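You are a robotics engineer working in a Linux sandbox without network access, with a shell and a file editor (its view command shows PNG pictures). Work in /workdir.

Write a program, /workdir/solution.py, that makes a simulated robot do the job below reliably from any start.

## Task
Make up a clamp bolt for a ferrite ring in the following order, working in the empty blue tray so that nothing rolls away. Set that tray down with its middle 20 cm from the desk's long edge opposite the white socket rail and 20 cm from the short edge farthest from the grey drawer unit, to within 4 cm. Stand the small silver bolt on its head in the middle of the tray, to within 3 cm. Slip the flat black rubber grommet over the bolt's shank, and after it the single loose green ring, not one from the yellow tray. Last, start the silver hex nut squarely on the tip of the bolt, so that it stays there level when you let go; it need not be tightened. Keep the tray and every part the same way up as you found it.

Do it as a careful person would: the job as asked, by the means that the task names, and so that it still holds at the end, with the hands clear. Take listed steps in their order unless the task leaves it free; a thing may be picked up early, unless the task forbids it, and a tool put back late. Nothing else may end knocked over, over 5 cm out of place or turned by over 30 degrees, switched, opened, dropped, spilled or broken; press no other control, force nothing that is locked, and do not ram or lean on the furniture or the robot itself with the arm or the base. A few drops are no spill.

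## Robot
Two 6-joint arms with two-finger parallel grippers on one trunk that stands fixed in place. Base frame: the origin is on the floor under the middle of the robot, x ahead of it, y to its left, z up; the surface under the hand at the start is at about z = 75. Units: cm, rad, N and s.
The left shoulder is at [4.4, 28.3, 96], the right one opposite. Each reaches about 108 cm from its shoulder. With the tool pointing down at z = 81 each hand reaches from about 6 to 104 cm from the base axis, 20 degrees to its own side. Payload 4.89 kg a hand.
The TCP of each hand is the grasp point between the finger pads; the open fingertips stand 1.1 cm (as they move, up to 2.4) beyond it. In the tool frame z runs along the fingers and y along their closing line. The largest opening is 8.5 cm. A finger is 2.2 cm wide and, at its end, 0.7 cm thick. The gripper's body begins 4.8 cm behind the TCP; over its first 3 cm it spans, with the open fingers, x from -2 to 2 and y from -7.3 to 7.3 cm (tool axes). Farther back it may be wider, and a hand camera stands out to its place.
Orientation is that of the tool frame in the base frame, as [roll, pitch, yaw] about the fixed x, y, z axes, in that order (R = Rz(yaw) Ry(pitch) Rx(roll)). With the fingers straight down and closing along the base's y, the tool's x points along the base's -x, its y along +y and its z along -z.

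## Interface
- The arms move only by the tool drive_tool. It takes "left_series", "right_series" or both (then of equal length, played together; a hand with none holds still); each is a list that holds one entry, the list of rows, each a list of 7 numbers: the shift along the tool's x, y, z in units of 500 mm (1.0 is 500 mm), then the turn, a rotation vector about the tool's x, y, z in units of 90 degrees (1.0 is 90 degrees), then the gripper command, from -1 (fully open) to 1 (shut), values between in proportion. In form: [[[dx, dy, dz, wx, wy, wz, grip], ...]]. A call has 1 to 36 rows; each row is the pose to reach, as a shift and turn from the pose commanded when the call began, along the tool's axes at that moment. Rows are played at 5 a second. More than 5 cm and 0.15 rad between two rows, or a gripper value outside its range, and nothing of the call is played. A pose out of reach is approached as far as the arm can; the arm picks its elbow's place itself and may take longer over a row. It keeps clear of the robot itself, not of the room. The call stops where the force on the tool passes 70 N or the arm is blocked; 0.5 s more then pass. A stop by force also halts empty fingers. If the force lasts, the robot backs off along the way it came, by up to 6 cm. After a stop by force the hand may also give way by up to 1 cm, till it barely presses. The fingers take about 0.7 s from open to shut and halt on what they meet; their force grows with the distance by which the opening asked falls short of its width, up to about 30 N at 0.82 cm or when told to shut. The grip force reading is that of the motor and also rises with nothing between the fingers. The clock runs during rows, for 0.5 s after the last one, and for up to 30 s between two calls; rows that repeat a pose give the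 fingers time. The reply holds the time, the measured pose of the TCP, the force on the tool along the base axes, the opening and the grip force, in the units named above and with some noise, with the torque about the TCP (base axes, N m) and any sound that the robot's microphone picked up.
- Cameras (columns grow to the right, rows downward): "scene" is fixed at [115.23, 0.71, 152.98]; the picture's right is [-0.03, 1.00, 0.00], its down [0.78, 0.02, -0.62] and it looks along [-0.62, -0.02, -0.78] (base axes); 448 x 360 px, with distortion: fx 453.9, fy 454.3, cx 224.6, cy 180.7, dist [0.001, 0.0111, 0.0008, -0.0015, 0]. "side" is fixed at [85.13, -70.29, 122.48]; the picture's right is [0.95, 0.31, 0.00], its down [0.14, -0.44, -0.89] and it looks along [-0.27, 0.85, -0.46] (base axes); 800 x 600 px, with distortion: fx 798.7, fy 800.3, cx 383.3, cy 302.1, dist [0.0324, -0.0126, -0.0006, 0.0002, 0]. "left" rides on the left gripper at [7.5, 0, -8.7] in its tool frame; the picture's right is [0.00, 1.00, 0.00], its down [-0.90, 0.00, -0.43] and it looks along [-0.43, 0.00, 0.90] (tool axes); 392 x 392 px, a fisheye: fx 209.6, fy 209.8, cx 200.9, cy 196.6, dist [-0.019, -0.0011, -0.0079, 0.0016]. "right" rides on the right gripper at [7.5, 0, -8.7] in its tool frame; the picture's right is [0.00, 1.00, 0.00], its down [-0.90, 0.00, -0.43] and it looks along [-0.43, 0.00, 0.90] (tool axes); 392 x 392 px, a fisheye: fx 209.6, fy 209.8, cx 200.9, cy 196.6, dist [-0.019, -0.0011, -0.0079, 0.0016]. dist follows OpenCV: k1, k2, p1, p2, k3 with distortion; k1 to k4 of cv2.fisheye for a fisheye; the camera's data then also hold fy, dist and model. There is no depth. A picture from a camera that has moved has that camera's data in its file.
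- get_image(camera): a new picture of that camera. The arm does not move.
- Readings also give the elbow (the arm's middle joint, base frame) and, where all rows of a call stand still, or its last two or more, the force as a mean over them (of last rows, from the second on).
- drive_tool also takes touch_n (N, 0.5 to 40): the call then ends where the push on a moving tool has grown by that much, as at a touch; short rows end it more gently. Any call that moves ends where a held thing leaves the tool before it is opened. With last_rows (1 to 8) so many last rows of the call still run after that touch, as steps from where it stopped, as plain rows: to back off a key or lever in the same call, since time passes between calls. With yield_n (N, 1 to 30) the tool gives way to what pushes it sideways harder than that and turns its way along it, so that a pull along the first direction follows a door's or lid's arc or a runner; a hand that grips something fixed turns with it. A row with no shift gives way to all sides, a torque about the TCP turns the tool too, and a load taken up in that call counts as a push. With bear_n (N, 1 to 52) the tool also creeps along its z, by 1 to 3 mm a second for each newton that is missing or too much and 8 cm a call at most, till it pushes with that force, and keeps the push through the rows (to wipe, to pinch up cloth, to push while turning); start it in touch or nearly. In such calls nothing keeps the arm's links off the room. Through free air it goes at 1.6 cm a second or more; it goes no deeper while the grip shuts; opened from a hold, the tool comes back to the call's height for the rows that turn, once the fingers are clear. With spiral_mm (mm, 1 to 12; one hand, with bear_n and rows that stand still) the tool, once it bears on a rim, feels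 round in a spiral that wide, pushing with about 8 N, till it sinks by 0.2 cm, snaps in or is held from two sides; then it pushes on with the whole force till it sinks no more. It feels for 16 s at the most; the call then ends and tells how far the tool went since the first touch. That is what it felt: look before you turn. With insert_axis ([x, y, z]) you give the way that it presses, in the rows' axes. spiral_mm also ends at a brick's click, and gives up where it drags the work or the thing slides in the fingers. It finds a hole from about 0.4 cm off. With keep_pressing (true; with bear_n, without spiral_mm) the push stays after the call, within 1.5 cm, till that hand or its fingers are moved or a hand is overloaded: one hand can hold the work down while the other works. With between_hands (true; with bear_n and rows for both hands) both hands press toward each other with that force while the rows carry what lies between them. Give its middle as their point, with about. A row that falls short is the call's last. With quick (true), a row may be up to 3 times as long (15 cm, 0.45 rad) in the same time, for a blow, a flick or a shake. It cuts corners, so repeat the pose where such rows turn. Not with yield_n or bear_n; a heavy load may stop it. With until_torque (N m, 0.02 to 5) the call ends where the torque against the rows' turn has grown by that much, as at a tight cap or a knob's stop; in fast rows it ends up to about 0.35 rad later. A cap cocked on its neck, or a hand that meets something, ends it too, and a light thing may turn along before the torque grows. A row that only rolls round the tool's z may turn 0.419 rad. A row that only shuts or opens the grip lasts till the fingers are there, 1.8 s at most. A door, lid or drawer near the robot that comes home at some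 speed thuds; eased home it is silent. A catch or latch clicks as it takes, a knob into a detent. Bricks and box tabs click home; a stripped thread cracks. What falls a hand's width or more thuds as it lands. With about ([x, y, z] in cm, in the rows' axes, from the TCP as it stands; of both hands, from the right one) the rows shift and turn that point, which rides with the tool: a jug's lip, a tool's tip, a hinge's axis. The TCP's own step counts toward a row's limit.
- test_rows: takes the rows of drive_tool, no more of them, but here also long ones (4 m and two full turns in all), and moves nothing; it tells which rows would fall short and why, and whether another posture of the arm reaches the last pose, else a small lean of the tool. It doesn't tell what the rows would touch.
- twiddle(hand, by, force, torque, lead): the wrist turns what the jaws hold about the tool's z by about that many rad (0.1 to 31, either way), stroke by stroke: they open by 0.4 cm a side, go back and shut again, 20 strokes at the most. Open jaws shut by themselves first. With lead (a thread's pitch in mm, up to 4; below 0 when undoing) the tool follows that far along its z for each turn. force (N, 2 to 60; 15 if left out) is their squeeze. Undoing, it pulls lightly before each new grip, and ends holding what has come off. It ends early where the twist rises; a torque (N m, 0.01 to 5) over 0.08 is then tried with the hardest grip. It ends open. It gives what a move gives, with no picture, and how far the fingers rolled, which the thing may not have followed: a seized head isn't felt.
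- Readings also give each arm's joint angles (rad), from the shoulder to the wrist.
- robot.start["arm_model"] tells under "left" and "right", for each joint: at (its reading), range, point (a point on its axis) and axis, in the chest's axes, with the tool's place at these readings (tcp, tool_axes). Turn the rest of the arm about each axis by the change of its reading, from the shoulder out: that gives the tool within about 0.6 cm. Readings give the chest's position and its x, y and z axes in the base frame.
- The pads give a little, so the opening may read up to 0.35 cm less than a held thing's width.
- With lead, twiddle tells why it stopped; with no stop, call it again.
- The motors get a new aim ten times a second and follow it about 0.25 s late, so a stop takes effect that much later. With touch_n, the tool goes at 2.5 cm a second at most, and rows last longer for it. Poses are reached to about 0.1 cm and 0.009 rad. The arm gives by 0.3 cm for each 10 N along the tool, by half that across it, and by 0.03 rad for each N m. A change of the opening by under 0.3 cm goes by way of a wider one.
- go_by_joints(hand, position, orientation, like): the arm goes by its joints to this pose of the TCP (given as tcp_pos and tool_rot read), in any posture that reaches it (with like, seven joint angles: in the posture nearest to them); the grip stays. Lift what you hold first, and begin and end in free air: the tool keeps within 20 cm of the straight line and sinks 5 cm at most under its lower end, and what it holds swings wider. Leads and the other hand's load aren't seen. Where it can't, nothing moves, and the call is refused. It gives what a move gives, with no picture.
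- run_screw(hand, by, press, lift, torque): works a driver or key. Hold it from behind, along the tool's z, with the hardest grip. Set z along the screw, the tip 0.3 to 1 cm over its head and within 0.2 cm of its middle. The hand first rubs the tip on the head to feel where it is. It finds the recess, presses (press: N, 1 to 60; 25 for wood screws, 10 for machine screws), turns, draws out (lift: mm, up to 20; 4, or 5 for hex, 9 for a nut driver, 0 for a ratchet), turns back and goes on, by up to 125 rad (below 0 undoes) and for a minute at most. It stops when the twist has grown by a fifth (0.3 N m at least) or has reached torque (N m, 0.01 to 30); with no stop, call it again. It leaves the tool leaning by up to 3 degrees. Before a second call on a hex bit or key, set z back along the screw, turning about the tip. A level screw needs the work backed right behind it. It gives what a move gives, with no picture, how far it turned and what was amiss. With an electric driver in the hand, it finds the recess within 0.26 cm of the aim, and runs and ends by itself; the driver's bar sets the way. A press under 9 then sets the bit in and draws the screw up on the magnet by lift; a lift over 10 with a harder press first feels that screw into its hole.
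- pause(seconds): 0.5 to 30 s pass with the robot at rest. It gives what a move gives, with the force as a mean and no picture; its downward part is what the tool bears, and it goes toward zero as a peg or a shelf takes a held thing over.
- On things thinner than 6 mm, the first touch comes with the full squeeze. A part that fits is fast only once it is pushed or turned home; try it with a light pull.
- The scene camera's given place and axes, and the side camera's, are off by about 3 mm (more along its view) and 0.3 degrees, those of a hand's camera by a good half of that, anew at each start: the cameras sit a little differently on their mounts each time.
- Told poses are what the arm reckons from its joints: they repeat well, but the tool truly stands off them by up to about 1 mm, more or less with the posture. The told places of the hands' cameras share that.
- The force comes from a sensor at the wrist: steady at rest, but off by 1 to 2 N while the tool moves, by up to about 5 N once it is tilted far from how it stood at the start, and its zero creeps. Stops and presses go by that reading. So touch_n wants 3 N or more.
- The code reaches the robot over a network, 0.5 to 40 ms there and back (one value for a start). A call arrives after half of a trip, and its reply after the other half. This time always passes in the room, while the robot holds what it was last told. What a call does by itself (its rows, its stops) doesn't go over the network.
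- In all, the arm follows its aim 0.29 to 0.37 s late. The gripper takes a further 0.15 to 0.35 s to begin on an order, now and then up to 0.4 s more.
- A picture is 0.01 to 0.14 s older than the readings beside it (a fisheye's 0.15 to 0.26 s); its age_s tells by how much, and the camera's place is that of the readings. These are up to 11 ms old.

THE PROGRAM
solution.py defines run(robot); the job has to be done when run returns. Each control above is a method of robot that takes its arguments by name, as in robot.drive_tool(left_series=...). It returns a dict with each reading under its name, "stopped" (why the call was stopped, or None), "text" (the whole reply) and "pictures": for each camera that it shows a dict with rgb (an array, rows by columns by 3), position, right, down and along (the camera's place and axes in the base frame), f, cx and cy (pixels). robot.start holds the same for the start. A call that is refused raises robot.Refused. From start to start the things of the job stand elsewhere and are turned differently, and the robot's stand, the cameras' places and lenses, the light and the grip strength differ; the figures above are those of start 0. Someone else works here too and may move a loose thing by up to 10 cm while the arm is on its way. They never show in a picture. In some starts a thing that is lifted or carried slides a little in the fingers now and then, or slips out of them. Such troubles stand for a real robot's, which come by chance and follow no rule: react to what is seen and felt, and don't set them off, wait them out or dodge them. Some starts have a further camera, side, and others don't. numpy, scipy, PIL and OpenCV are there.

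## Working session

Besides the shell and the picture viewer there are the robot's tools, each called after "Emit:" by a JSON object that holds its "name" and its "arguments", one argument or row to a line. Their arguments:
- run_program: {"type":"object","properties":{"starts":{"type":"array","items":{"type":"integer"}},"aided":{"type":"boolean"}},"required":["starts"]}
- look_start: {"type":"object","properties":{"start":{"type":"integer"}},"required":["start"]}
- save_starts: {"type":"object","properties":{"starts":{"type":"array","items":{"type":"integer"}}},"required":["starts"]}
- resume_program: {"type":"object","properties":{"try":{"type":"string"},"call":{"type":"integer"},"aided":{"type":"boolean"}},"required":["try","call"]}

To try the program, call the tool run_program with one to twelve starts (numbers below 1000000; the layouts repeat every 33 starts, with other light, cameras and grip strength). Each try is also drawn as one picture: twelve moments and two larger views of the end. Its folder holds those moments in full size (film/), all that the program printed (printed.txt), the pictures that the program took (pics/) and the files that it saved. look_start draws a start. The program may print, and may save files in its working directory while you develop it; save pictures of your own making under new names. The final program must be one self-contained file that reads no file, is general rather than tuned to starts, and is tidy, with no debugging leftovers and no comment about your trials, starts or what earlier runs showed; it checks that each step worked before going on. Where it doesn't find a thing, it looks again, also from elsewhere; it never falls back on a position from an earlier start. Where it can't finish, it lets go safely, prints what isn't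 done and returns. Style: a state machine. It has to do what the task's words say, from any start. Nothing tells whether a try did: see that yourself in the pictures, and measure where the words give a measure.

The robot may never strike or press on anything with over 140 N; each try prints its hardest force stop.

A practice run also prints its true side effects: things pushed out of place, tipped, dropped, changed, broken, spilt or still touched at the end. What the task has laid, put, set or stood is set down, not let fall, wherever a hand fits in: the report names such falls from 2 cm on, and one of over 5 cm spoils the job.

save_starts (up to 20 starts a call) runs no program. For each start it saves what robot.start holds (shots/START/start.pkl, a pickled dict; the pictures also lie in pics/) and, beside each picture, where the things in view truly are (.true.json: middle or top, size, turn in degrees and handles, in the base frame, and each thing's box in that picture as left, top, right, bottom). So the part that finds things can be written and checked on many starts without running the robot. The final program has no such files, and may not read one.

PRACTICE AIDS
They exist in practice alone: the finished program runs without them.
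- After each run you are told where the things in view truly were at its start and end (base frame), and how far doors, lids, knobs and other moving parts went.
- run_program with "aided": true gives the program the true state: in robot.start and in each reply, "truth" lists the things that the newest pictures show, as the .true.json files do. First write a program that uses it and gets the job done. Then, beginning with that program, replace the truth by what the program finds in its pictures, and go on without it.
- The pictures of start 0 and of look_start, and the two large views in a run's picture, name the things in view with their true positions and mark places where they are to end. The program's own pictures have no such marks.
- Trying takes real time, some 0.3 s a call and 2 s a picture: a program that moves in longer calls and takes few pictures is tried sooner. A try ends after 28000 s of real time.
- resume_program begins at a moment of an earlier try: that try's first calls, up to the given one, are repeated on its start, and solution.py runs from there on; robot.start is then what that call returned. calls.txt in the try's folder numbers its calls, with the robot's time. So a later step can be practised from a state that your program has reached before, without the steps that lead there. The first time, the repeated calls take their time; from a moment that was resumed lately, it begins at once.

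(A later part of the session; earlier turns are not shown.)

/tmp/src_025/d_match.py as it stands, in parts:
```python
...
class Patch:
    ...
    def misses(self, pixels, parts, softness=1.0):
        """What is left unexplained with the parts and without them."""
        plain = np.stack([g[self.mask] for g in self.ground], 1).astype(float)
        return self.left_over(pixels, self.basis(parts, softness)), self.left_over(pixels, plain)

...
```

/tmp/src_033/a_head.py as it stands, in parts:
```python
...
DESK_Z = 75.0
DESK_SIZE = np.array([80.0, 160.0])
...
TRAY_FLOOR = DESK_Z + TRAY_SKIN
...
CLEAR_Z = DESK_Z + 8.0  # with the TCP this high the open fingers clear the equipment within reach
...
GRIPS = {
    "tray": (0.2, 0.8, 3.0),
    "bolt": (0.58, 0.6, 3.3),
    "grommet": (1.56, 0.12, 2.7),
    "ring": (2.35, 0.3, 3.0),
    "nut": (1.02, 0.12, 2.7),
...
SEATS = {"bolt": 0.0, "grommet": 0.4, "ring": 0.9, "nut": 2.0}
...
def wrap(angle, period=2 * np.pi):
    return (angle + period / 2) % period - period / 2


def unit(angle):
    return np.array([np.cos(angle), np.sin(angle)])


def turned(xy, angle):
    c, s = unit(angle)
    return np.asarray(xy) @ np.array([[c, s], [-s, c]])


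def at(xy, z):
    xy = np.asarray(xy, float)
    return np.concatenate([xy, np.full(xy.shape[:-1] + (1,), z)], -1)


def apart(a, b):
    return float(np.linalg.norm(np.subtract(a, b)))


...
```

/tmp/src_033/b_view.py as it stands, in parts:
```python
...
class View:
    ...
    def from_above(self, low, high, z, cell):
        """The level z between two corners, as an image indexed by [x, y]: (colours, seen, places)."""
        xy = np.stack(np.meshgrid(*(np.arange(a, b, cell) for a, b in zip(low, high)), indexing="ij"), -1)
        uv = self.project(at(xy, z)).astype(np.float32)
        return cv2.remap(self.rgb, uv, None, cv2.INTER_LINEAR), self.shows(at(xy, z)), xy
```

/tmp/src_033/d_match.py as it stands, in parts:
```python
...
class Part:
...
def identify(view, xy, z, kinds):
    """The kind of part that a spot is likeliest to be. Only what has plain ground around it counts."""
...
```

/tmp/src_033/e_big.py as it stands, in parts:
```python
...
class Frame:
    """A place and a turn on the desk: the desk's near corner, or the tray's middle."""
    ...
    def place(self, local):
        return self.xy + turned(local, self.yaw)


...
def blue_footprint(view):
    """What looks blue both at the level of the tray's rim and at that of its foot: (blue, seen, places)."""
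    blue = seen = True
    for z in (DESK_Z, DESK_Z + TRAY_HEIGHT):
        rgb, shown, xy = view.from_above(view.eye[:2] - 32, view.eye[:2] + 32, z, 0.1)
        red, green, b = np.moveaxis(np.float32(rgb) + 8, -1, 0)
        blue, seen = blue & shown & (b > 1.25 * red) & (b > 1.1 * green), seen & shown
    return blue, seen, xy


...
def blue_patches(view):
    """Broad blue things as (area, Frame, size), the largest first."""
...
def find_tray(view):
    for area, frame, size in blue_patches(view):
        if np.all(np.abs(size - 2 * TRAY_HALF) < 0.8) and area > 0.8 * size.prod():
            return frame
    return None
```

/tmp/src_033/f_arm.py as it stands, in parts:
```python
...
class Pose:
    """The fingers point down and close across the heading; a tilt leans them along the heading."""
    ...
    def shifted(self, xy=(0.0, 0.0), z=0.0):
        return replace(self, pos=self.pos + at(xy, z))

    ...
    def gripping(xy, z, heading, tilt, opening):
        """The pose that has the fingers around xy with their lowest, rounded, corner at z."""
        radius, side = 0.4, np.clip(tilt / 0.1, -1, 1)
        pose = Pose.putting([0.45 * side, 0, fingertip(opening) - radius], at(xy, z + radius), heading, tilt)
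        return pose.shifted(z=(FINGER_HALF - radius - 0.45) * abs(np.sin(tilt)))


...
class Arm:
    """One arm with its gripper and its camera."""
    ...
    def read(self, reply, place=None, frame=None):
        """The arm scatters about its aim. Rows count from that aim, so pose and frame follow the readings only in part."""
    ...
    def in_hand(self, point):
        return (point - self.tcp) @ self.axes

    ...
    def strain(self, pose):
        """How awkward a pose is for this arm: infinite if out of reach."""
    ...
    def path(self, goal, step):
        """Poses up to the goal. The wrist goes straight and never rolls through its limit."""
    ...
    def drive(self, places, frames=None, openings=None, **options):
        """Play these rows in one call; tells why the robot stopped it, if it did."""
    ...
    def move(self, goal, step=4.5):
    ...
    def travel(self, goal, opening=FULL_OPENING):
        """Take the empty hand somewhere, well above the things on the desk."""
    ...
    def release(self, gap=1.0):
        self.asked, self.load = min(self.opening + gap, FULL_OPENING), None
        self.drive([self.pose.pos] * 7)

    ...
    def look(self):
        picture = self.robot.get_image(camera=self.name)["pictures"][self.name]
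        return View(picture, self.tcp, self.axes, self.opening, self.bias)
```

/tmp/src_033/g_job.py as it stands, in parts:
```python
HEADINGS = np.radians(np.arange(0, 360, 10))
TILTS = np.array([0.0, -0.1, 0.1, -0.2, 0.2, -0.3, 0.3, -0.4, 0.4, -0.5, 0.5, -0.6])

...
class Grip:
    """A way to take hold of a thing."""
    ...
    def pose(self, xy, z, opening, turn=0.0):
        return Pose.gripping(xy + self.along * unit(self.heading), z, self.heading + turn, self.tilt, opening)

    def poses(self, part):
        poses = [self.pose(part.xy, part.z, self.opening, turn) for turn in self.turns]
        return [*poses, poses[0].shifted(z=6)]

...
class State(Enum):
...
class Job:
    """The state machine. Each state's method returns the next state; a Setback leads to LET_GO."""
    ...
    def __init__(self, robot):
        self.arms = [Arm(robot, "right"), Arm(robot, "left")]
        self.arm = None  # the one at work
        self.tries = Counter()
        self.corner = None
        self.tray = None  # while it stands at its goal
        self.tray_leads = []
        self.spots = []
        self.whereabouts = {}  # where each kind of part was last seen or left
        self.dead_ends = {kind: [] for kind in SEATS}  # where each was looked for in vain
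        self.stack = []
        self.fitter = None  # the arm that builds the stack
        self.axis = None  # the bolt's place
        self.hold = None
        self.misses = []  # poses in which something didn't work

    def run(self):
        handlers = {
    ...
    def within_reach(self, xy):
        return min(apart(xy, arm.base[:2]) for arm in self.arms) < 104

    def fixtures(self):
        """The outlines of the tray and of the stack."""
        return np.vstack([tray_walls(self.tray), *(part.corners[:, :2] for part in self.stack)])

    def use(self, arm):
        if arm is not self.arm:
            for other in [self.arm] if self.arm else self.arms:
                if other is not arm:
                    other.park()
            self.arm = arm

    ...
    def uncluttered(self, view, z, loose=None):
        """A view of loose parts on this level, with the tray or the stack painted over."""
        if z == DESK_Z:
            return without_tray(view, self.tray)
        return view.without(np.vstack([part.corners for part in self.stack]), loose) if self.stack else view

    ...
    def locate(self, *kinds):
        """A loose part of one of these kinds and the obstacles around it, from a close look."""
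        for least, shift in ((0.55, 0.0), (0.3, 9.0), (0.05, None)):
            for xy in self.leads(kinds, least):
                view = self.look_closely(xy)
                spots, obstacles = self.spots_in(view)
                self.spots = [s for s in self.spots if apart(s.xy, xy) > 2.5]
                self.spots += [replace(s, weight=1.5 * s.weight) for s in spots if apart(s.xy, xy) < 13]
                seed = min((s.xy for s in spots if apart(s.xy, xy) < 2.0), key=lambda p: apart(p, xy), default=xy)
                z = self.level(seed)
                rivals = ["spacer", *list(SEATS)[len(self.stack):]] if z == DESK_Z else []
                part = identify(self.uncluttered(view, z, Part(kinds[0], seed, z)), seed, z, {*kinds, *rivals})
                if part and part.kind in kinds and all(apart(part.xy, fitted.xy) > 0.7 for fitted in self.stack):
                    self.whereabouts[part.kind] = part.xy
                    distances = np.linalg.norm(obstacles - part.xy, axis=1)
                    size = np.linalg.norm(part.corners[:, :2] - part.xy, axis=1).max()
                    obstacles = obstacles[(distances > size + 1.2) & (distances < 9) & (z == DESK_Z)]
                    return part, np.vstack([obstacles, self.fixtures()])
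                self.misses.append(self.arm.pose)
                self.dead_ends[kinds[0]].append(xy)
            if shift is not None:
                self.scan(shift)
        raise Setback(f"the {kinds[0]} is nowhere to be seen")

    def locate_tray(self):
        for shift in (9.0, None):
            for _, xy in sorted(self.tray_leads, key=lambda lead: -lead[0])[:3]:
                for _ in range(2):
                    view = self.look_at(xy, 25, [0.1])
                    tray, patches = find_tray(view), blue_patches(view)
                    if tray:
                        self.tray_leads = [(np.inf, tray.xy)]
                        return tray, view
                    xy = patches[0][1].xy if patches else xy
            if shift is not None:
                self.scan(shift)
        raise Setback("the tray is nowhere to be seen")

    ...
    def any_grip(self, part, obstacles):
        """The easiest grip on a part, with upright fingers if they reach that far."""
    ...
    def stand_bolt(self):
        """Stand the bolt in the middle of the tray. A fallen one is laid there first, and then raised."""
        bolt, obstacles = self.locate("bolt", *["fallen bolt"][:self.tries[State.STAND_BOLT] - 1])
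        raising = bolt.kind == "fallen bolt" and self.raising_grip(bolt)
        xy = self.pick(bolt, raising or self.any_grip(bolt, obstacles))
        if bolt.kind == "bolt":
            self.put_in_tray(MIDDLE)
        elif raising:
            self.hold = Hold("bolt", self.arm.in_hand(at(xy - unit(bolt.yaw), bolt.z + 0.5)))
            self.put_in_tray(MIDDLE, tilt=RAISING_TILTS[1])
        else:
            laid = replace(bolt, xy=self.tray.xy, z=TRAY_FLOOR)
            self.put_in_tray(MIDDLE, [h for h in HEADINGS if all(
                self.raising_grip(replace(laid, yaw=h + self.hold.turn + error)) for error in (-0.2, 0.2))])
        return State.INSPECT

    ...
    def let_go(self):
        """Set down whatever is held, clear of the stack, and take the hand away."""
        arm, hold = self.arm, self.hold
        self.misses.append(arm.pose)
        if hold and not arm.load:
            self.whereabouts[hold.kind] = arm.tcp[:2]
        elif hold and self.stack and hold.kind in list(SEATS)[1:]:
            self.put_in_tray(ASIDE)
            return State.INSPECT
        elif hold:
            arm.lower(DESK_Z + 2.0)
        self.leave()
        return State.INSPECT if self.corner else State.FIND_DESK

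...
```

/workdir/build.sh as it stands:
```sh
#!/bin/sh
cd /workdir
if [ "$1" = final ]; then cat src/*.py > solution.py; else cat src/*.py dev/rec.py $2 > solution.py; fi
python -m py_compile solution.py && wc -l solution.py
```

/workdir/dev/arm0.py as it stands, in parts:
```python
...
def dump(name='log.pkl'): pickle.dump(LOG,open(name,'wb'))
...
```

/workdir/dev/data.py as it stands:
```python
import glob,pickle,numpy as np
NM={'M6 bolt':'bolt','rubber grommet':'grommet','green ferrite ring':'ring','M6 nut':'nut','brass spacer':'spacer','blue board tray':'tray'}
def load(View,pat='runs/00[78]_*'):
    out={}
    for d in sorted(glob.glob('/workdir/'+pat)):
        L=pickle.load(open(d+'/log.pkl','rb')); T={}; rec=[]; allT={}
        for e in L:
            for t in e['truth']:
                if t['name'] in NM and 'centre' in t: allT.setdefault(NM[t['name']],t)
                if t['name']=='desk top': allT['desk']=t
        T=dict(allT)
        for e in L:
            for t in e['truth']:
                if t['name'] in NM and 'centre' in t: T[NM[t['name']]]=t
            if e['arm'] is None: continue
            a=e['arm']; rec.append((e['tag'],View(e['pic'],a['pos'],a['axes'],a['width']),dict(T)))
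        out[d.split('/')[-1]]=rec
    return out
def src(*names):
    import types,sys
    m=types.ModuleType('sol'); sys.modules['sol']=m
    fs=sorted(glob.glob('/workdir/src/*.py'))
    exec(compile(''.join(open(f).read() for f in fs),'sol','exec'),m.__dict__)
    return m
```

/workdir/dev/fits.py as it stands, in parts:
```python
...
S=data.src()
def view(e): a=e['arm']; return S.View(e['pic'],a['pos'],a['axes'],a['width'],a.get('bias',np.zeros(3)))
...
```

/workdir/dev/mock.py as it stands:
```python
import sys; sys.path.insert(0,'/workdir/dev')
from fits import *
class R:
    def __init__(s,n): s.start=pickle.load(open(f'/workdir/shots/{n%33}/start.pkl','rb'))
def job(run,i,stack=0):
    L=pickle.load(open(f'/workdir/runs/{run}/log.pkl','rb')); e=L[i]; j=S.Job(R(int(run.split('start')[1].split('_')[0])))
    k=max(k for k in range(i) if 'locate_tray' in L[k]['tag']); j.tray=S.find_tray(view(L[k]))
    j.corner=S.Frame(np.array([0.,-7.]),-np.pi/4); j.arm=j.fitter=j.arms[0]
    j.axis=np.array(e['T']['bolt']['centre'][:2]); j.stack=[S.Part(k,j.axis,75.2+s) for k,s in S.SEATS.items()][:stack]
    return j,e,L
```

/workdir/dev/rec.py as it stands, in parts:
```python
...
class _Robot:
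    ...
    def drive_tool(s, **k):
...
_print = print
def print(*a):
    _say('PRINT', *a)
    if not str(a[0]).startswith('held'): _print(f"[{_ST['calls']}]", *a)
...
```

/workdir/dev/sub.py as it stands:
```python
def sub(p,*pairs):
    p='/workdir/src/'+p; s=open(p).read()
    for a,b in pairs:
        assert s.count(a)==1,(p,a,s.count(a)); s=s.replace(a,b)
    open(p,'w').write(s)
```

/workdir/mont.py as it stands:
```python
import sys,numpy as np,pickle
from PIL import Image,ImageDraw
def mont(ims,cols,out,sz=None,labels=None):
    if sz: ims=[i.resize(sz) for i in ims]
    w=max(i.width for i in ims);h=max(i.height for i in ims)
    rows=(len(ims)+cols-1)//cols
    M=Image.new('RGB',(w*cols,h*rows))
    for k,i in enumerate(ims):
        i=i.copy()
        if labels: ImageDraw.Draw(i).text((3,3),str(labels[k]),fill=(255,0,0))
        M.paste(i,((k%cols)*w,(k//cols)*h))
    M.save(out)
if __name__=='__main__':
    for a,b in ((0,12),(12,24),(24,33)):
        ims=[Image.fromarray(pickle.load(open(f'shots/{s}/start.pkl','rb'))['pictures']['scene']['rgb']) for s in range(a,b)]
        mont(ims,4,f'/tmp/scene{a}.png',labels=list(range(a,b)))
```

```bash
cd /workdir && grep -v "  #" runs/034_start390/trace.txt | cut -c1-250 | head -24; echo; grep -n "SLIDE nut" -B8 -A6 runs/034_start383/trace.txt | cut -c1-250
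```

```text
[3 5s] find_desk () -> SURVEY b(86.4,-16.4,76.0) g(75.3,28.6,75.2) n(58.5,-19.9,75.2) r(84.9,-9.8,75.5) t(70.8,-0.4,76.1)
[27 56s] scan ()
[27 56s] survey () -> SET_TRAY b(86.4,-16.4,76.0) g(75.3,28.6,75.2) n(58.5,-19.9,75.2) r(84.9,-9.8,75.5) t(70.8,-0.4,76.1)
[61 119s] scan (9.0,)
[73 134s] PRINT SET_TRAY: the tray is nowhere to be seen
[75 139s] let_go () -> INSPECT b(86.4,-16.4,76.0) g(75.3,28.6,75.2) n(58.5,-19.9,75.2) r(84.9,-9.8,75.5) t(70.8,-0.4,76.1)
[107 197s] scan (9.0,)
[110 210s] inspect () -> SET_TRAY b(86.4,-16.4,76.0) g(75.3,28.6,75.2) n(58.5,-19.9,75.2) r(84.9,-9.8,75.5) t(70.8,-0.4,76.1)
[118 228s] lower right None at [67.23 -4.52 78.21] F[0.0, -0.5, 0.0] h2.41 t0.00
[119 235s] close True w0.2 gf28.0
[122 247s] lower right 0.03 at [57.55 -7.22 78.22] F[-0.3, -0.7, -0.1] h1.71 t0.00
[124 252s] set_tray () -> INSPECT b(86.4,-16.4,76.0) g(75.3,28.6,75.2) n(58.5,-19.9,75.2) r(84.9,-9.8,75.5) t(62.9,-6.3,76.1)
[127 255s] inspect () -> STAND_BOLT b(86.4,-16.4,76.0) g(75.3,28.6,75.2) n(58.5,-19.9,75.2) r(84.9,-9.8,75.5) t(62.9,-6.3,76.1)
[129 260s] locate ('bolt',) bolt [ 86.23 -16.4 ] m0.89
[134 272s] lower right 0.0 at [ 86.27 -16.42  77.42] F[-0.4, -1.0, 0.4] h0.18 t0.00
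[137 282s] close True w0.6 gf32.1
[137 282s] pick bolt right h0.17 t0.00 al0.0 turns1 -> [ 86.25 -16.41] b(86.4,-16.3,76.0) g(75.3,28.6,75.2) n(58.5,-19.9,75.2) r(84.9,-9.8,75.5) t(62.9,-6.3,76.1)
[140 297s] lower right 0.07 at [62.74 -6.61 78.26] F[-0.6, -1.0, 0.1] h0.35 t-0.01
[142 302s] stand_bolt () -> INSPECT b(62.9,-6.6,76.2) g(75.3,28.6,75.2) n(58.5,-19.9,75.2) r(84.9,-9.8,75.5) t(62.9,-6.3,76.1)
[150 316s] read_stack b[ 0.17 -0.07]m0.90 par [ 0.12 -0.5 ] axis [62.7  -6.63] bias [0. 0. 0.]
[150 316s] inspect () -> ADD_GROMMET b(62.9,-6.6,76.2) g(75.3,28.6,75.2) n(58.5,-19.9,75.2) r(84.9,-9.8,75.5) t(62.9,-6.3,76.1)
[175 372s] scan (0.0,)
[178 382s] locate ('grommet',) grommet [75.08 28.56] m0.83
[183 395s] lower left 0.05 at [75.16 28.5  77.43] F[0.5, -0.2, 0.9] h0.00 t-0.00

79-[195 534s] inspect () -> START_NUT b(63.4,-6.6,76.2) g(63.3,-6.6,75.9) n(88.9,-29.9,75.2) r(63.4,-6.6,76.6) t(63.2,-6.5,76.1)
80-[198 548s]   #39 locate/look_closely/look_at spacer(55.66,-1.21) m0.53
81-[204 562s]   #42 locate/look_closely/look_at nut(88.92,-29.87) m0.88
82-[204 562s] locate ('nut',) nut [ 88.92 -29.87] m0.87
83-[207 567s]   #43 mount/pick/measure nut(88.89,-29.88) m0.85
84-[209 576s] lower right -0.11 at [ 88.96 -29.92  77.31] F[0.0, 0.0, 0.7] h-1.43 t0.01
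85-[212 585s] close True w1.0 gf12.6
86-[212 585s] pick nut right h4.85 t0.00 al0.0 turns1 -> [ 88.81 -29.89] b(63.4,-6.6,76.2) g(63.3,-6.6,75.9) n(88.8,-29.9,75.3,T1) r(63.4,-6.6,76.6) t(63.2,-6.5,76.1)
87:[214 595s] SLIDE nut [ 2.68 -4.26  2.42] tilt 90 w 0.33
88-[214 595s] STOP stopped in row 35 (right hand): the held thing left the tool; the commanded pose is now the measured one lbow: [27.82, -32.59, 131.29] right joints allow a turn about the tool's z of: [2.967, -2.967] chest position: [-0.0, -0.01, 9
89-[214 595s] PRINT START_NUT: the load slipped out of the fingers
90-[216 600s] let_go () -> INSPECT b(63.4,-6.6,76.2) g(63.3,-6.6,75.9) n(57.9,-11.4,75.7,T90) r(63.4,-6.6,76.6) t(63.2,-6.5,76.1)
91-[223 615s]   nut gain -0.36 [-0.66 -1.04]
92-[223 615s]   nut gain -0.34 [-0.39 -1.19]
93-[223 615s] read_stack b[ 0.02 -0.02]m0.00 g[ 0.02 -0.02]m0.00 r[ 0.06 -0.03]m0.83 par [-0.12  0.05] axis [63.31 -6.59] bias [ 0.15 -0.17 -0.  ]
```

```bash
cd /workdir && sed -n '212,217p' runs/034_start383/calls.txt | cut -c1-300; sed -n '104,108p' runs/032_start222/calls.txt | cut -c1-300; ls runs/034_start383/film; ls runs/034_start383/pics | sed -n '1,3p'; ls runs/034_start383/pics | grep "^21[0-9]"; cat dev/x12.py | head -60; cat dev/quick.py; python - <<'E'
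import sys; sys.path.insert(0,'dev')
from mock import *
j=S.Job(R(17)); print([a.base for a in j.arms],[a.length for a in j.arms], j.arms[0].hand)
E
```

```text
212 585.3 s drive_tool
213 587.4 s drive_tool
214 594.9 s drive_tool
215 597.4 s drive_tool
216 599.5 s drive_tool
217 601.4 s drive_tool
104 271.2 s drive_tool
105 273.3 s drive_tool
106 278.8 s drive_tool
107 281.0 s drive_tool
108 283.0 s drive_tool
00_0s.png
01_55s.png
02_120s.png
03_215s.png
04_341s.png
05_541s.png
06_878s.png
07_1099s.png
08_1362s.png
09_1688s.png
10_2084s.png
11_2553s.png
000_left.json
000_left.png
000_right.json
def _quick_desk(self):
    d=[t for t in self.arms[0].robot.start['truth'] if t['name']=='desk top']
    c=np.array(d[0]['top'][:2]) if d else np.array([120.2,21.2]); yaw=np.radians(-45)
    self.corner=Frame(c-turned(DESK_SIZE/2,yaw),yaw)
    self.spots=[Spot(np.array(_T[k]['centre'][:2]),COLOURS[k],3.) for k in COLOURS if k in _T]
    self.tray_leads=[(160,np.array(_T['tray']['centre'][:2]))]
    return State.SET_TRAY
Job.find_desk=_quick_desk
def _mount(self,kind):
    part,obs=self.locate(kind)
    self.pick(part,*self.any_grip(part,obs)); part=self.put_in_tray(ASIDE)
    arm=self.fitter; self.use(arm)
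    for n in range(8):
        bolt,=self.stack
        axis=self.pick(bolt,*self.centring_grip(bolt)); self.stack=[replace(bolt,xy=axis)]; self.leave()
        arm.move(Pose(at(axis,DESK_Z+5.2),.35)); sb=self.measure(self.stack)[0].xy-axis
        self.pick(part,*self.centring_grip(part)); hold=self.hold; seat=TRAY_FLOOR+.4; w=arm.opening
        pose=Pose.putting(hold.offset,at(axis,seat),.35); over=pose.shifted(z=1.95)
        self.carry(over.shifted(z=1.0)); seen,m=self.seen_in_hand()
        res=[]
        for d in [np.zeros(2)]+[.11*unit(a*np.pi/3) for a in (0,3,1,4,2,5)]:
            c=_ST['calls']; arm.settle(over.shifted(d)); c=_ST['calls']-c
            e0=(arm.tcp+arm.axes@hold.offset)[:2]-axis
            touch=arm.lower(pose.shifted(d)); e1=(arm.tcp+arm.axes@hold.offset)[:2]-axis
            res.append((c,(100*e0).round().astype(int).tolist(),(100*e1).round().astype(int).tolist(),round(touch,2)))
            if touch<.3: break
            arm.look(); arm.move(arm.pose.shifted(z=.4),1.)
        _print(n,'bolt',(100*sb).round().astype(int),'off',round(100*hold.offset[0]),'seen-off',(100*(seen-hold.offset[:2])).round().astype(int),'w',w,'T',_T['grommet']['tilt'],res)
        part=self.put_in_tray(ASIDE)
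    return State.DONE
Job.mount=_mount
def _quick_desk(self):
    import pickle
    d=[t for t in self.arms[0].robot.start['truth'] if t['name']=='desk top']
    c=np.array(d[0]['top'][:2]) if d else np.array([120.2,21.2]); yaw=np.radians(-45)
    self.corner=Frame(c-turned(DESK_SIZE/2,yaw),yaw)
    self.whereabouts={k:np.array(_T[k]["centre"][:2]) for k in COLOURS if k in _T}
    self.tray_leads=[(160,np.array(_T['tray']['centre'][:2]))]
    return State.SET_TRAY
Job.find_desk=_quick_desk
[array([  6.  , -41.99,  96.01]), array([ 6.  , 42.01, 96.01])] [np.float64(81.70551570772302), np.float64(81.70018426622293)] 24.199387
```

```bash
cd /workdir && python - <<'E'
import sys; sys.path.insert(0,'dev')
from mock import *
j=S.Job(R(17)); a=j.arms[0]
for tilt in (0,-.2,.2,-.4,.4,.5,-.6,.6,.7,.8,.9):
    best=0
    for d in np.arange(85,125,.5):
        xy=a.base[:2]+d*S.unit(.3)
        if any(max(a.strain(p) for p in S.Grip(a,h,.58,tilt).poses(S.Part('bolt',xy)))<9 for h in S.HEADINGS): best=d
    print(tilt,best)
# parts' distances in all layouts
import json,glob
far=[]
for s in range(33):
    T={}
    for f in glob.glob(f'shots/{s}/pics/*.true.json'):
        for t in json.load(open(f))['things']:
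            if t['name'] in data.NM and 'centre' in t: T[data.NM[t['name']]]=t['centre'][:2]
    for k,p in T.items():
        far.append((round(min(S.apart(p,x.base[:2]) for x in j.arms),1),s,k,p))
print(sorted(far)[::-1][:14])
E
```

```text
0 89.0
-0.2 94.0
0.2 94.0
-0.4 98.5
0.4 99.0
0.5 101.0
-0.6 102.5
0.6 102.5
0.7 104.0
0.8 105.0
0.9 105.5
[(104.9, 4, 'tray', [109.4, 24.3]), (104.8, 17, 'bolt', [105.6, -9.3]), (100.6, 17, 'tray', [105.9, 30.3]), (98.7, 14, 'tray', [99.8, 11.3]), (97.5, 4, 'grommet', [98.8, 12.0]), (97.3, 21, 'grommet', [95.7, -4.2]), (96.9, 21, 'tray', [102.4, 32.5]), (96.9, 10, 'bolt', [94.7, 3.1]), (96.5, 8, 'bolt', [98.4, 14.2]), (96.3, 7, 'grommet', [97.0, -10.5]), (95.9, 25, 'tray', [101.8, 37.5]), (95.8, 7, 'bolt', [94.7, 5.9]), (95.7, 13, 'grommet', [99.6, 21.9]), (95.6, 30, 'ring', [94.8, -6.6])]
```

```bash
cd /workdir && cat > /tmp/m.py <<'E'
import sys; sys.path.insert(0,'/workdir/dev')
from fits import *
L=pickle.load(open('runs/034_start390/log.pkl','rb'))
idx=[i for i,e in enumerate(L) if 'locate_tray/look_at' in e['tag']]
print(idx)
ims=[];lab=[]
for i in idx[:3]+idx[6:9]+idx[-10:-8]:
    v=view(L[i]); p=S.blue_patches(v); print(i,[(round(a),f.xy.round(1),s.round(1)) for a,f,s in p[:2]],S.find_tray(v) is not None)
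    ims.append(Image.fromarray(v.rgb)); lab.append(str(i))
mont(ims,4,'/tmp/v.png',labels=lab)
E
python /tmp/m.py
```

```text
[13, 14, 15, 16, 17, 18, 28, 29, 30, 31, 32, 33, 34, 35, 36, 37, 38, 39, 49, 51, 53, 56, 72, 78, 84, 89, 114]
13 [(145, array([70.3,  0.2]), array([13.6, 11. ]))] False
14 [(144, array([70.3,  0.2]), array([13.5, 10.9]))] False
15 [(146, array([70.4,  0.2]), array([13.7, 11. ]))] False
28 [(146, array([70.3,  0.2]), array([13.6, 11. ]))] False
29 [(145, array([70.4,  0.1]), array([13.7, 11. ]))] False
30 [(145, array([70.3,  0.2]), array([13.6, 11. ]))] False
39 [(141, array([70.2,  0.4]), array([13.3, 11. ]))] False
49 [(156, array([70.9, -0.6]), array([15., 11.]))] True
```

View /tmp/v.png

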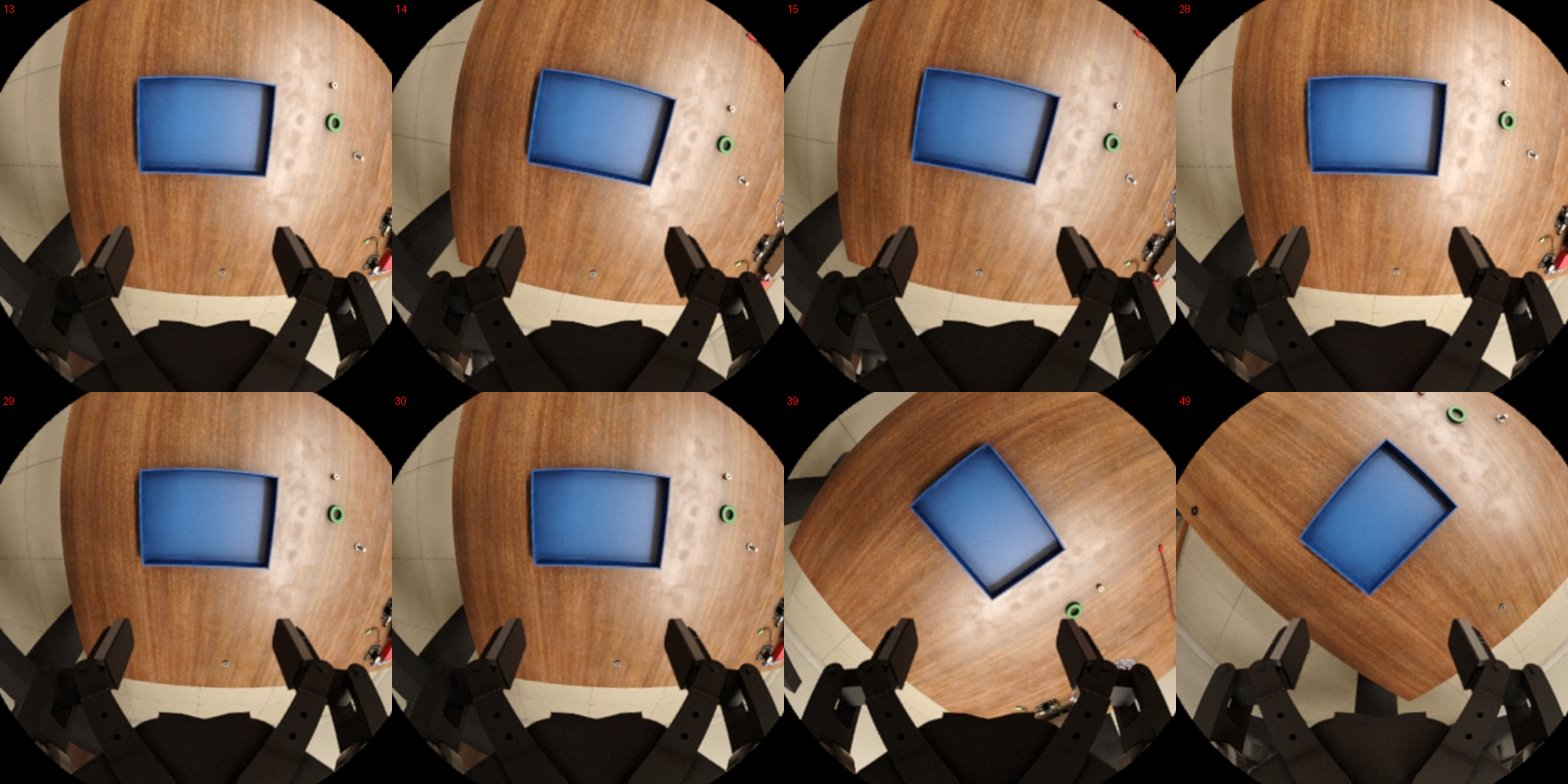

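```bash
cd /workdir && cat > dev/traydata.py <<'E'
import sys,glob; sys.path.insert(0,'/workdir/dev')
from fits import *
out=[]
for f in sorted(glob.glob('runs/02[5-9]*/log.pkl')+glob.glob('runs/03*/log.pkl')):
    L=pickle.load(open(f,'rb')); n=0; last=None
    for i,e in enumerate(L):
        if 'locate_tray/look_at' in e['tag'] and 'scan' not in e['tag'] and 'tray' in e['T']:
            key=(tuple(np.round(e['arm']['pos'],0)),tuple(e['T']['tray']['centre']))
            if key==last or n>=(3 if '390' not in f else 12): continue
            last=key; n+=1; out.append((f[5:-8],i,e))
pickle.dump(out,open('dev/tray.pkl','wb')); print(len(out))
E
python dev/traydata.py; python - <<'E'
import pickle,numpy as np
L=pickle.load(open('/workdir/runs/034_start390/log.pkl','rb'))
im=L[13]['pic']['rgb']
for y in (110,150): print([tuple(int(c) for c in im[y,x]) for x in range(250,280,2)])
E
for r in runs/019_* runs/020_* runs/021_*; do echo "== $r"; grep -i "slip\|slide" $r/printed.txt | cut -c1-200 | head -5; done
```

```text
168
[(133, 157, 198), (136, 159, 199), (132, 152, 193), (131, 151, 191), (126, 145, 183), (110, 123, 150), (74, 76, 85), (58, 55, 59), (42, 40, 45), (24, 25, 42), (10, 15, 43), (23, 31, 59), (166, 167, 184), (228, 210, 200), (228, 205, 187)]
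[(136, 158, 196), (129, 152, 190), (122, 143, 181), (105, 115, 140), (79, 76, 83), (61, 59, 58), (49, 47, 51), (24, 28, 47), (9, 15, 45), (62, 71, 99), (181, 174, 184), (218, 193, 182), (227, 202, 182), (227, 205, 187), (226, 203, 184)]
== runs/019_start1
== runs/019_start2
== runs/019_start5
SLIDE [81 161s] SLIDE nut [-0.63 -1.24  3.13] tilt 0 w 0.43
[81] nut the load slipped out of the fingers b(76.6,-20.9,76.0) g(91.3,17.9,75.2) n(68.7,-29.8,75.2) r(89.0,-0.9,75.5) t(60.2,8.6,76.1)
== runs/019_start7
== runs/020_start1
== runs/020_start3
slide nut 0.5 [[0.0, 0.0, 0.0], [0.01, 0.0, 0.03], [-0.04, 0.05, 0.09], [-0.01, 0.02, 0.09], [-0.01, 0.03, 0.17], [-0.01, 0.07, 0.17], [-0.02, 0.03, 0.06]]
slide ring 2.7 [[0.0, 0.0, 0.0], [-0.08, -0.01, 0.17], [-0.07, -0.01, 0.15], [-0.07, 0.01, 0.16], [-0.09, 0.01, 0.1], [-0.01, 0.0, 0.07], [-0.06, 0.04, 0.11]]
slide bolt 0.5 [[0.0, 0.0, 0.0], [0.0, 0.01, 0.03], [-0.03, -0.01, 0.14], [-0.07, 0.06, 0.12], [-0.05, 0.06, 0.12], [-0.07, -0.01, 0.11], [-0.08, -0.04, 0.14]]
== runs/020_start5
SLIDE [15 35s] SLIDE grommet [-3.05  3.01  2.68] tilt 0 w 0.99
0 grommet 2.7 the load slipped out of the fingers [87.4, 19.4, 75.2] 0
SLIDE [44 97s] SLIDE bolt [2.01 1.75 2.75] tilt 0 w 0.0
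2 bolt 2.7 the load slipped out of the fingers [74.6, -19.1, 76.0] 0
SLIDE [117 269s] SLIDE bolt [-0.53  0.08  0.5 ] tilt 0 w 0.56
== runs/020_start9
SLIDE [71 169s] SLIDE ring [-1.27 -0.06  0.47] tilt 0 w 3.2
SLIDE [107 253s] SLIDE nut [ 1.39 -5.15  2.77] tilt 0 w 0.32
5 nut 2.7 the load slipped out of the fingers [61.0, -17.7, 75.2] 0
SLIDE [162 378s] SLIDE grommet [-1.16 -5.58  2.72] tilt 0 w 0.92
8 grommet 2.7 the load slipped out of the fingers [84.9, -5.1, 75.2] 0
== runs/021_start1
== runs/021_start2
== runs/021_start7
```

```bash
cd /workdir && cat > dev/traytest.py <<'E'
import sys; sys.path.insert(0,'/workdir/dev')
from fits import *
D=pickle.load(open('dev/tray.pkl','rb'))
def variant(mode):
    def fp(view):
        blue = seen = True
        for z in (75., 77.2):
            rgb, shown, xy = view.from_above(view.eye[:2] - 32, view.eye[:2] + 32, z, 0.1)
            red, green, b = np.moveaxis(np.float32(rgb) + 8, -1, 0)
            m = np.uint8(shown & (b > 1.25 * red) & (b > 1.1 * green))
            if mode:
                for o in cv2.findContours(m, cv2.RETR_EXTERNAL, cv2.CHAIN_APPROX_SIMPLE)[0]:
                    if mode=='fill' : cv2.drawContours(m,[o],0,1,-1)
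                    elif cv2.contourArea(o)>5000: cv2.fillConvexPoly(m,cv2.convexHull(o),1)
            blue, seen = blue & (m>0), seen & shown
        return blue, seen, xy
    return fp
for mode in ('','fill','hull'):
    S.blue_footprint=variant(mode); R=[]
    for run,i,e in D:
        t=e['T']['tray']; v=view(e); p=S.blue_patches(v)
        if not p or S.apart(p[0][1].xy,t['centre'][:2])>3 or S.apart(v.eye[:2],t['centre'][:2])>12: continue
        a,f,s=p[0]
        R.append((*(s-[15,11]),S.apart(f.xy,t['centre'][:2]),np.degrees(S.wrap(f.yaw-np.radians(t['yaw']),np.pi)),a/s.prod()))
        if np.abs(R[-1][:2]).max()>.5: print('  ',mode,run,i,np.round(R[-1],2))
    R=np.array(R); print(mode,len(R),'\n',np.percentile(R,[0,5,50,95,100],axis=0).round(2))
E
python dev/traytest.py
```

```text
    026_start2 14 [-1.7  -0.11  0.9  -0.31  0.97]
    026_start2 15 [-1.76 -0.13  0.94 -0.07  0.96]
    028_start12 3 [-1.58 -0.03  0.79 -0.4   0.97]
    029_start12 3 [-1.61 -0.05  0.83 -0.47  0.97]
    030_start12 3 [-1.63 -0.07  0.78 -0.29  0.97]
    031_start12 3 [-1.63 -0.04  0.72 -0.47  0.97]
    034_start390 13 [-1.41 -0.    0.75 -0.09  0.97]
    034_start390 14 [-1.46 -0.06  0.79 -0.27  0.97]
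    034_start390 15 [-1.33 -0.02  0.73  0.01  0.97]
    034_start390 16 [-1.43 -0.01  0.76  0.01  0.97]
    034_start390 17 [-1.32  0.    0.71  0.01  0.97]
    034_start390 18 [-1.43 -0.01  0.77  0.01  0.97]
    034_start390 29 [-1.31 -0.02  0.69 -0.11  0.97]
    034_start390 32 [-1.43 -0.04  0.77 -0.09  0.97]
    034_start390 34 [-1.59 -0.03  1.01 -0.18  0.97]
    034_start390 35 [-1.71 -0.02  1.02 -0.27  0.97]
    034_start390 36 [-1.69 -0.03  1.05  0.01  0.97]
    034_start390 37 [-1.69 -0.04  1.04 -0.27  0.97]
 160 
 [[-1.76 -0.27  0.02 -0.64  0.91]
 [-1.59 -0.12  0.05 -0.49  0.95]
 [-0.01  0.01  0.21 -0.01  0.97]
 [ 0.24  0.31  0.79  0.61  0.97]
 [ 0.34  0.37  1.05  0.95  0.98]]
fill 160 
 [[-0.29 -0.27  0.02 -0.64  0.96]
 [-0.24 -0.12  0.05 -0.49  0.97]
 [ 0.01  0.01  0.19 -0.02  0.97]
 [ 0.24  0.31  0.35  0.61  0.97]
 [ 0.34  0.37  0.45  0.95  0.98]]
hull 160 
 [[-0.21 -0.2   0.02 -1.    0.97]
 [-0.16 -0.04  0.05 -0.62  0.97]
 [ 0.09  0.1   0.19 -0.03  0.97]
 [ 0.32  0.38  0.35  0.69  0.98]
 [ 0.42  0.45  0.46  1.04  0.99]]
```

```bash
cd /workdir && python - <<'E'
import sys; sys.path.insert(0,'dev')
from sub import sub
sub('e_big.py',
("""        blue, seen = blue & shown & (b > 1.25 * red) & (b > 1.1 * green), seen & shown
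""","""        mask = np.uint8(shown & (b > 1.25 * red) & (b > 1.1 * green))
        outlines = cv2.findContours(mask, cv2.RETR_EXTERNAL, cv2.CHAIN_APPROX_SIMPLE)[0]
        filled = cv2.drawContours(mask, outlines, -1, 1, cv2.FILLED) > 0  # glare and shade inside have no hue
        blue, seen = blue & filled, seen & shown
"""))
sub('g_job.py',
("-0.5, 0.5, -0.6])","-0.5, 0.5, -0.6, -0.7, -0.8, -0.9])"),
("for arm in self.arms) < 104","for arm in self.arms) < 108"),
("""                    xy = patches[0][1].xy if patches else xy
""","""                    self.misses.append(self.arm.pose)
                    xy = patches[0][1].xy if patches else xy
"""),
("""        self.misses = []  # poses in which something didn't work
""","""        self.misses = []  # poses in which something didn't work
        self.mishaps = []  # places where something may have been dropped or knocked over
"""),
("""                rivals = ["spacer", *list(SEATS)[len(self.stack):]] if z == DESK_Z else []
                part = identify(self.uncluttered(view, z, Part(kinds[0], seed, z)), seed, z, {*kinds, *rivals})
""","""                upset = z == TRAY_FLOOR or any(apart(seed, place) < 15 for place in self.mishaps)
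                rivals = ["spacer", *list(SEATS)[len(self.stack):]] if z == DESK_Z else []
                likely = {*(kinds if upset else kinds[:1]), *rivals}
                part = identify(self.uncluttered(view, z, Part(kinds[0], seed, z)), seed, z, likely)
"""),
("""self.locate("bolt", *["fallen bolt"][:self.tries[State.STAND_BOLT] - 1])""","""self.locate("bolt", "fallen bolt")"""),
("""        self.misses.append(arm.pose)
        if hold and not arm.load:""","""        self.misses.append(arm.pose)
        if arm.tcp[2] < CLEAR_Z - 1:
            self.mishaps.append(arm.tcp[:2])
        if hold and not arm.load:"""))
E
python - <<'E'
import sys; sys.path.insert(0,'/workdir/dev')
from mock import *
j,e,L=job('034_start314',20)
p=S.Part('bolt',np.array([105.6,-9.3]))
g=j.any_grip(p,j.fixtures()); print(g.arm.name,g.heading,g.tilt,[g.arm.strain(q) for q in g.poses(p)])
E
cat > dev/x40.py <<'E'
def run(robot):
    import pickle
    class R: pass
    r=R(); r.start=pickle.load(open('/workdir/shots/20/start.pkl','rb')); r.drive_tool=robot.drive_tool; r.Refused=robot.Refused
    arm=Arm(r,'right'); arm.read(robot.start); arm.asked=0.42
    def nut(rep):
        t=[t for t in rep.get('truth') or [] if t['name']=='M6 nut']
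        return (t[0]['centre'],t[0]['tilt'],arm.in_hand(np.array(t[0]['centre'])).round(2)) if t else None
    _print(arm.tcp,arm.pose.heading,nut(robot.start))
    goal=Pose(at([59.4,-6.7],arm.pose.pos[2]),-0.0)
    poses=arm.path(goal,1.2); _print(len(poses))
    for a,b in ((0,18),(18,21),(21,23),(23,25),(25,27),(27,29),(29,33)):
        rows=poses[a:b]
        rep={}
        r.drive_tool=lambda **k:(rep.update(robot.drive_tool(**k)),rep)[1]
        s=arm.drive([p.pos for p in rows],[p.axes for p in rows])
        _print(b,arm.tcp,arm.opening,nut(rep),s and s[:50])
E
./build.sh dev dev/x40.py
```

```text
right 3.839724354387525 -0.9 [np.float64(0.5654966357233299), np.float64(0.5618087893886446)]
1487 solution.py
```

Emit:
{"name": "resume_program", "arguments": {
  "try": "034_start383",
  "call": 213,
  "aided": true
}}

```text
start 383: the program ran to its end; ended at 599 s after 7 calls; force stops 0; side effects: nut is still touched; picture: runs/035_start383/film.png
truly, at the start (base frame, cm): blue board tray middle [86.6, 30.9, 76.1], turned 63.0 degrees; desk top top [120.2, 21.2, 75.0], turned -135.0 degrees; M6 bolt middle [63.3, 10.4, 76.0], turned 95.0 degrees; blue board tray top [86.6, 30.9, 75.2], turned 63.0 degrees; rubber grommet middle [96.0, 20.2, 75.2], turned 135.0 degrees; green ferrite ring middle [76.9, 5.7, 75.5], turned -100.0 degrees; M6 nut middle [88.9, -29.9, 75.2], turned -83.0 degrees; green plug middle [83.6, -35.4, 75.3], turned -98.0 degrees; brass spacer middle [83.8, -9.5, 75.5], turned -135.0 degrees
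truly, at the end (base frame, cm): blue board tray middle [63.2, -6.5, 76.1], turned 3.0 degrees; desk top top [120.2, 21.2, 75.0], turned -135.0 degrees; M6 bolt middle [63.4, -6.6, 76.2], turned 81.0 degrees; blue board tray top [63.2, -6.5, 75.2], turned 3.0 degrees; rubber grommet middle [63.3, -6.6, 75.9], turned 163.0 degrees; green ferrite ring middle [63.4, -6.6, 76.6], turned -97.0 degrees; M6 nut middle [59.5, -6.7, 78.1], turned 0.0 degrees; brass spacer middle [83.8, -9.5, 75.5], turned -135.0 degrees; green plug middle [83.6, -35.4, 75.3], turned -98.0 degrees; supply lead plug middle [98.0, 3.1, 75.3], turned -135.0 degrees; driver board middle [90.8, -35.0, 76.0], turned 47.0 degrees; transformer wire middle [85.6, -39.5, 75.3]; transformer wire middle [85.9, -39.5, 75.3]; 4A gate lead plug middle [95.1, -31.8, 75.3], turned -155.0 degrees; driver power lead middle [99.9, -23.3, 75.2]; number 4 gate lead middle [99.9, -23.5, 75.2]
truly, parts that move: bench supply voltage knob turns from 0 (shut) to 270 (open) degrees: 0 at the start, 0 to 0 on the way, 0 at the end; bench supply current limit knob turns from 0 (shut) to 270 (open) degrees: 135 at the start, 135 to 135 on the way, 135 at the end; bench supply power button slides from 0 (shut) to 2 (open) mm: -0 at the start, -0 to -0 on the way, -0 at the end; kit tester function knob turns from 0 (shut) to 270 (open) degrees: 0 at the start, 0 to 0 on the way, 0 at the end
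[ 88.81 -29.88  80.24] -1.4315894682820438 ([88.9, -29.9, 78.1], 1, array([-0.04,  0.09,  2.14]))
32
18 [ 72.31 -16.8   80.19] 1.0 ([72.4, -16.8, 78.0], 1, array([-0.07,  0.05,  2.19])) None
21 [ 69.56 -14.63  80.19] 1.0 ([69.6, -14.7, 78.0], 1, array([-0.07, -0.04,  2.19])) None
23 [ 67.69 -13.18  80.25] 1.0 ([67.7, -13.2, 78.0], 1, array([-0.01, -0.01,  2.25])) None
25 [ 65.85 -11.74  80.22] 1.0 ([65.9, -11.8, 78.0], 1, array([-0.06, -0.04,  2.22])) None
27 [ 64.02 -10.33  80.24] 1.0 ([64.0, -10.4, 78.1], 1, array([ 0.01, -0.07,  2.14])) None
29 [62.18 -8.86 80.29] 1.0 ([62.2, -8.9, 78.1], 1, array([-0.02, -0.04,  2.19])) None
33 [59.43 -6.71 80.26] 1.0 ([59.5, -6.7, 78.1], 1, array([-0.07,  0.01,  2.16])) None
```

```bash
cd /workdir && cat > dev/x41.py <<'E'
def run(robot):
    rb=_Robot(robot); job=Job(rb); rng=np.random.default_rng(1); arm=job.arms[0]; job.use(arm)
    def tr(k): return np.array(_T[k]['centre'][:2])
    def see(xy): arm.travel(Pose(at(xy,DESK_Z+14),0.0)); arm.look()
    for xy in ((60,-20),(75,-20),(75,5)): see(xy)
    others=lambda k:[(tr(n),12 if n=='tray' else 4.5) for n in _T if n!=k]
    tally=Counter(); ev=[]; dead=set(); lost=0
    d=[t for t in robot.start['truth'] if t['name']=='desk top']; c=np.array(d[0]['top'][:2]) if d else np.array([120.2,21.2])
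    corner=Frame(c-turned(DESK_SIZE/2,-np.pi/4),-np.pi/4)
    for n in range(48):
        ks=[k for k in ('nut','grommet') if k not in dead and arm.strain(Pose(at(tr(k),77.4),0.))<9]
        if not ks or (n==16 and not ev): break
        k=ks[n//4%len(ks)]; squeeze,h=((.6,2.7),(.25,2.7),(.6,1.25),(.6,2.7))[n%4]
        xy=tr(k); w=GRIPS[k][0]
        for _ in range(3000):
            g=corner.place(rng.uniform((7,7),(46,40))); line=np.linspace(xy,g,30)
            if 18<apart(g,xy)<30 and arm.strain(Pose(at(g,77.4),0.))<9 and all(np.linalg.norm(line[4:]-p,axis=1).min()>r for p,r in others(k)): break
        else: dead.add(k); continue
        hd=wrap(np.radians(_T[k]['yaw'])+np.pi/6,np.pi/3) if k=='nut' else 0.
        try:
            pose=Pose.gripping(xy,DESK_Z+.12,hd,0.,w)
            if apart(arm.pose.pos[:2],xy)>1: arm.travel(pose.shifted(z=2),w+1.2)
            arm.asked=w+1.2; arm.move(pose)
            steps=np.arange(w-squeeze,arm.asked-.3,.33)[::-1]; o=np.append(np.repeat(steps,4),[steps[-1]]*4)
            arm.drive([arm.pose.pos]*len(o),openings=o)
            if abs(arm.opening-w)>.15: _print('miss',k,arm.opening); arm.release(); arm.move(arm.pose.shifted(z=5)); arm.look(); continue
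            arm.load=arm.opening; tally[k,squeeze,h]+=1
            arm.move(arm.pose.shifted(z=h),.8); arm.move(Pose(at(g,arm.pose.pos[2]),hd),1.2)
            arm.move(Pose(at(g,pose.pos[2]+.05),hd),.5); arm.release(); arm.move(arm.pose.shifted(z=2.5)); arm.look()
        except Setback as x:
            tcp=arm.tcp[:2].copy(); arm.load=None; arm.asked=3; arm.move(arm.pose.shifted(z=6)); arm.look()
            u=(g-xy)/apart(g,xy); e=tr(k)-tcp
            ev.append(f"{n}:{k[0]} s{squeeze} h{h} at{apart(tcp,xy):.0f}/{apart(g,xy):.0f} ({e@u:.1f},{u[0]*e[1]-u[1]*e[0]:.1f}) T{_T[k]['tilt']}"+('' if 'slipped' in str(x) else str(x)[:30]))
            if 20<_T[k]['tilt']<160: dead.add(k)
    _print(sum(tally.values()),'carries;',' | '.join(ev))
E
./build.sh dev dev/x41.py
```

```text
1505 solution.py
```

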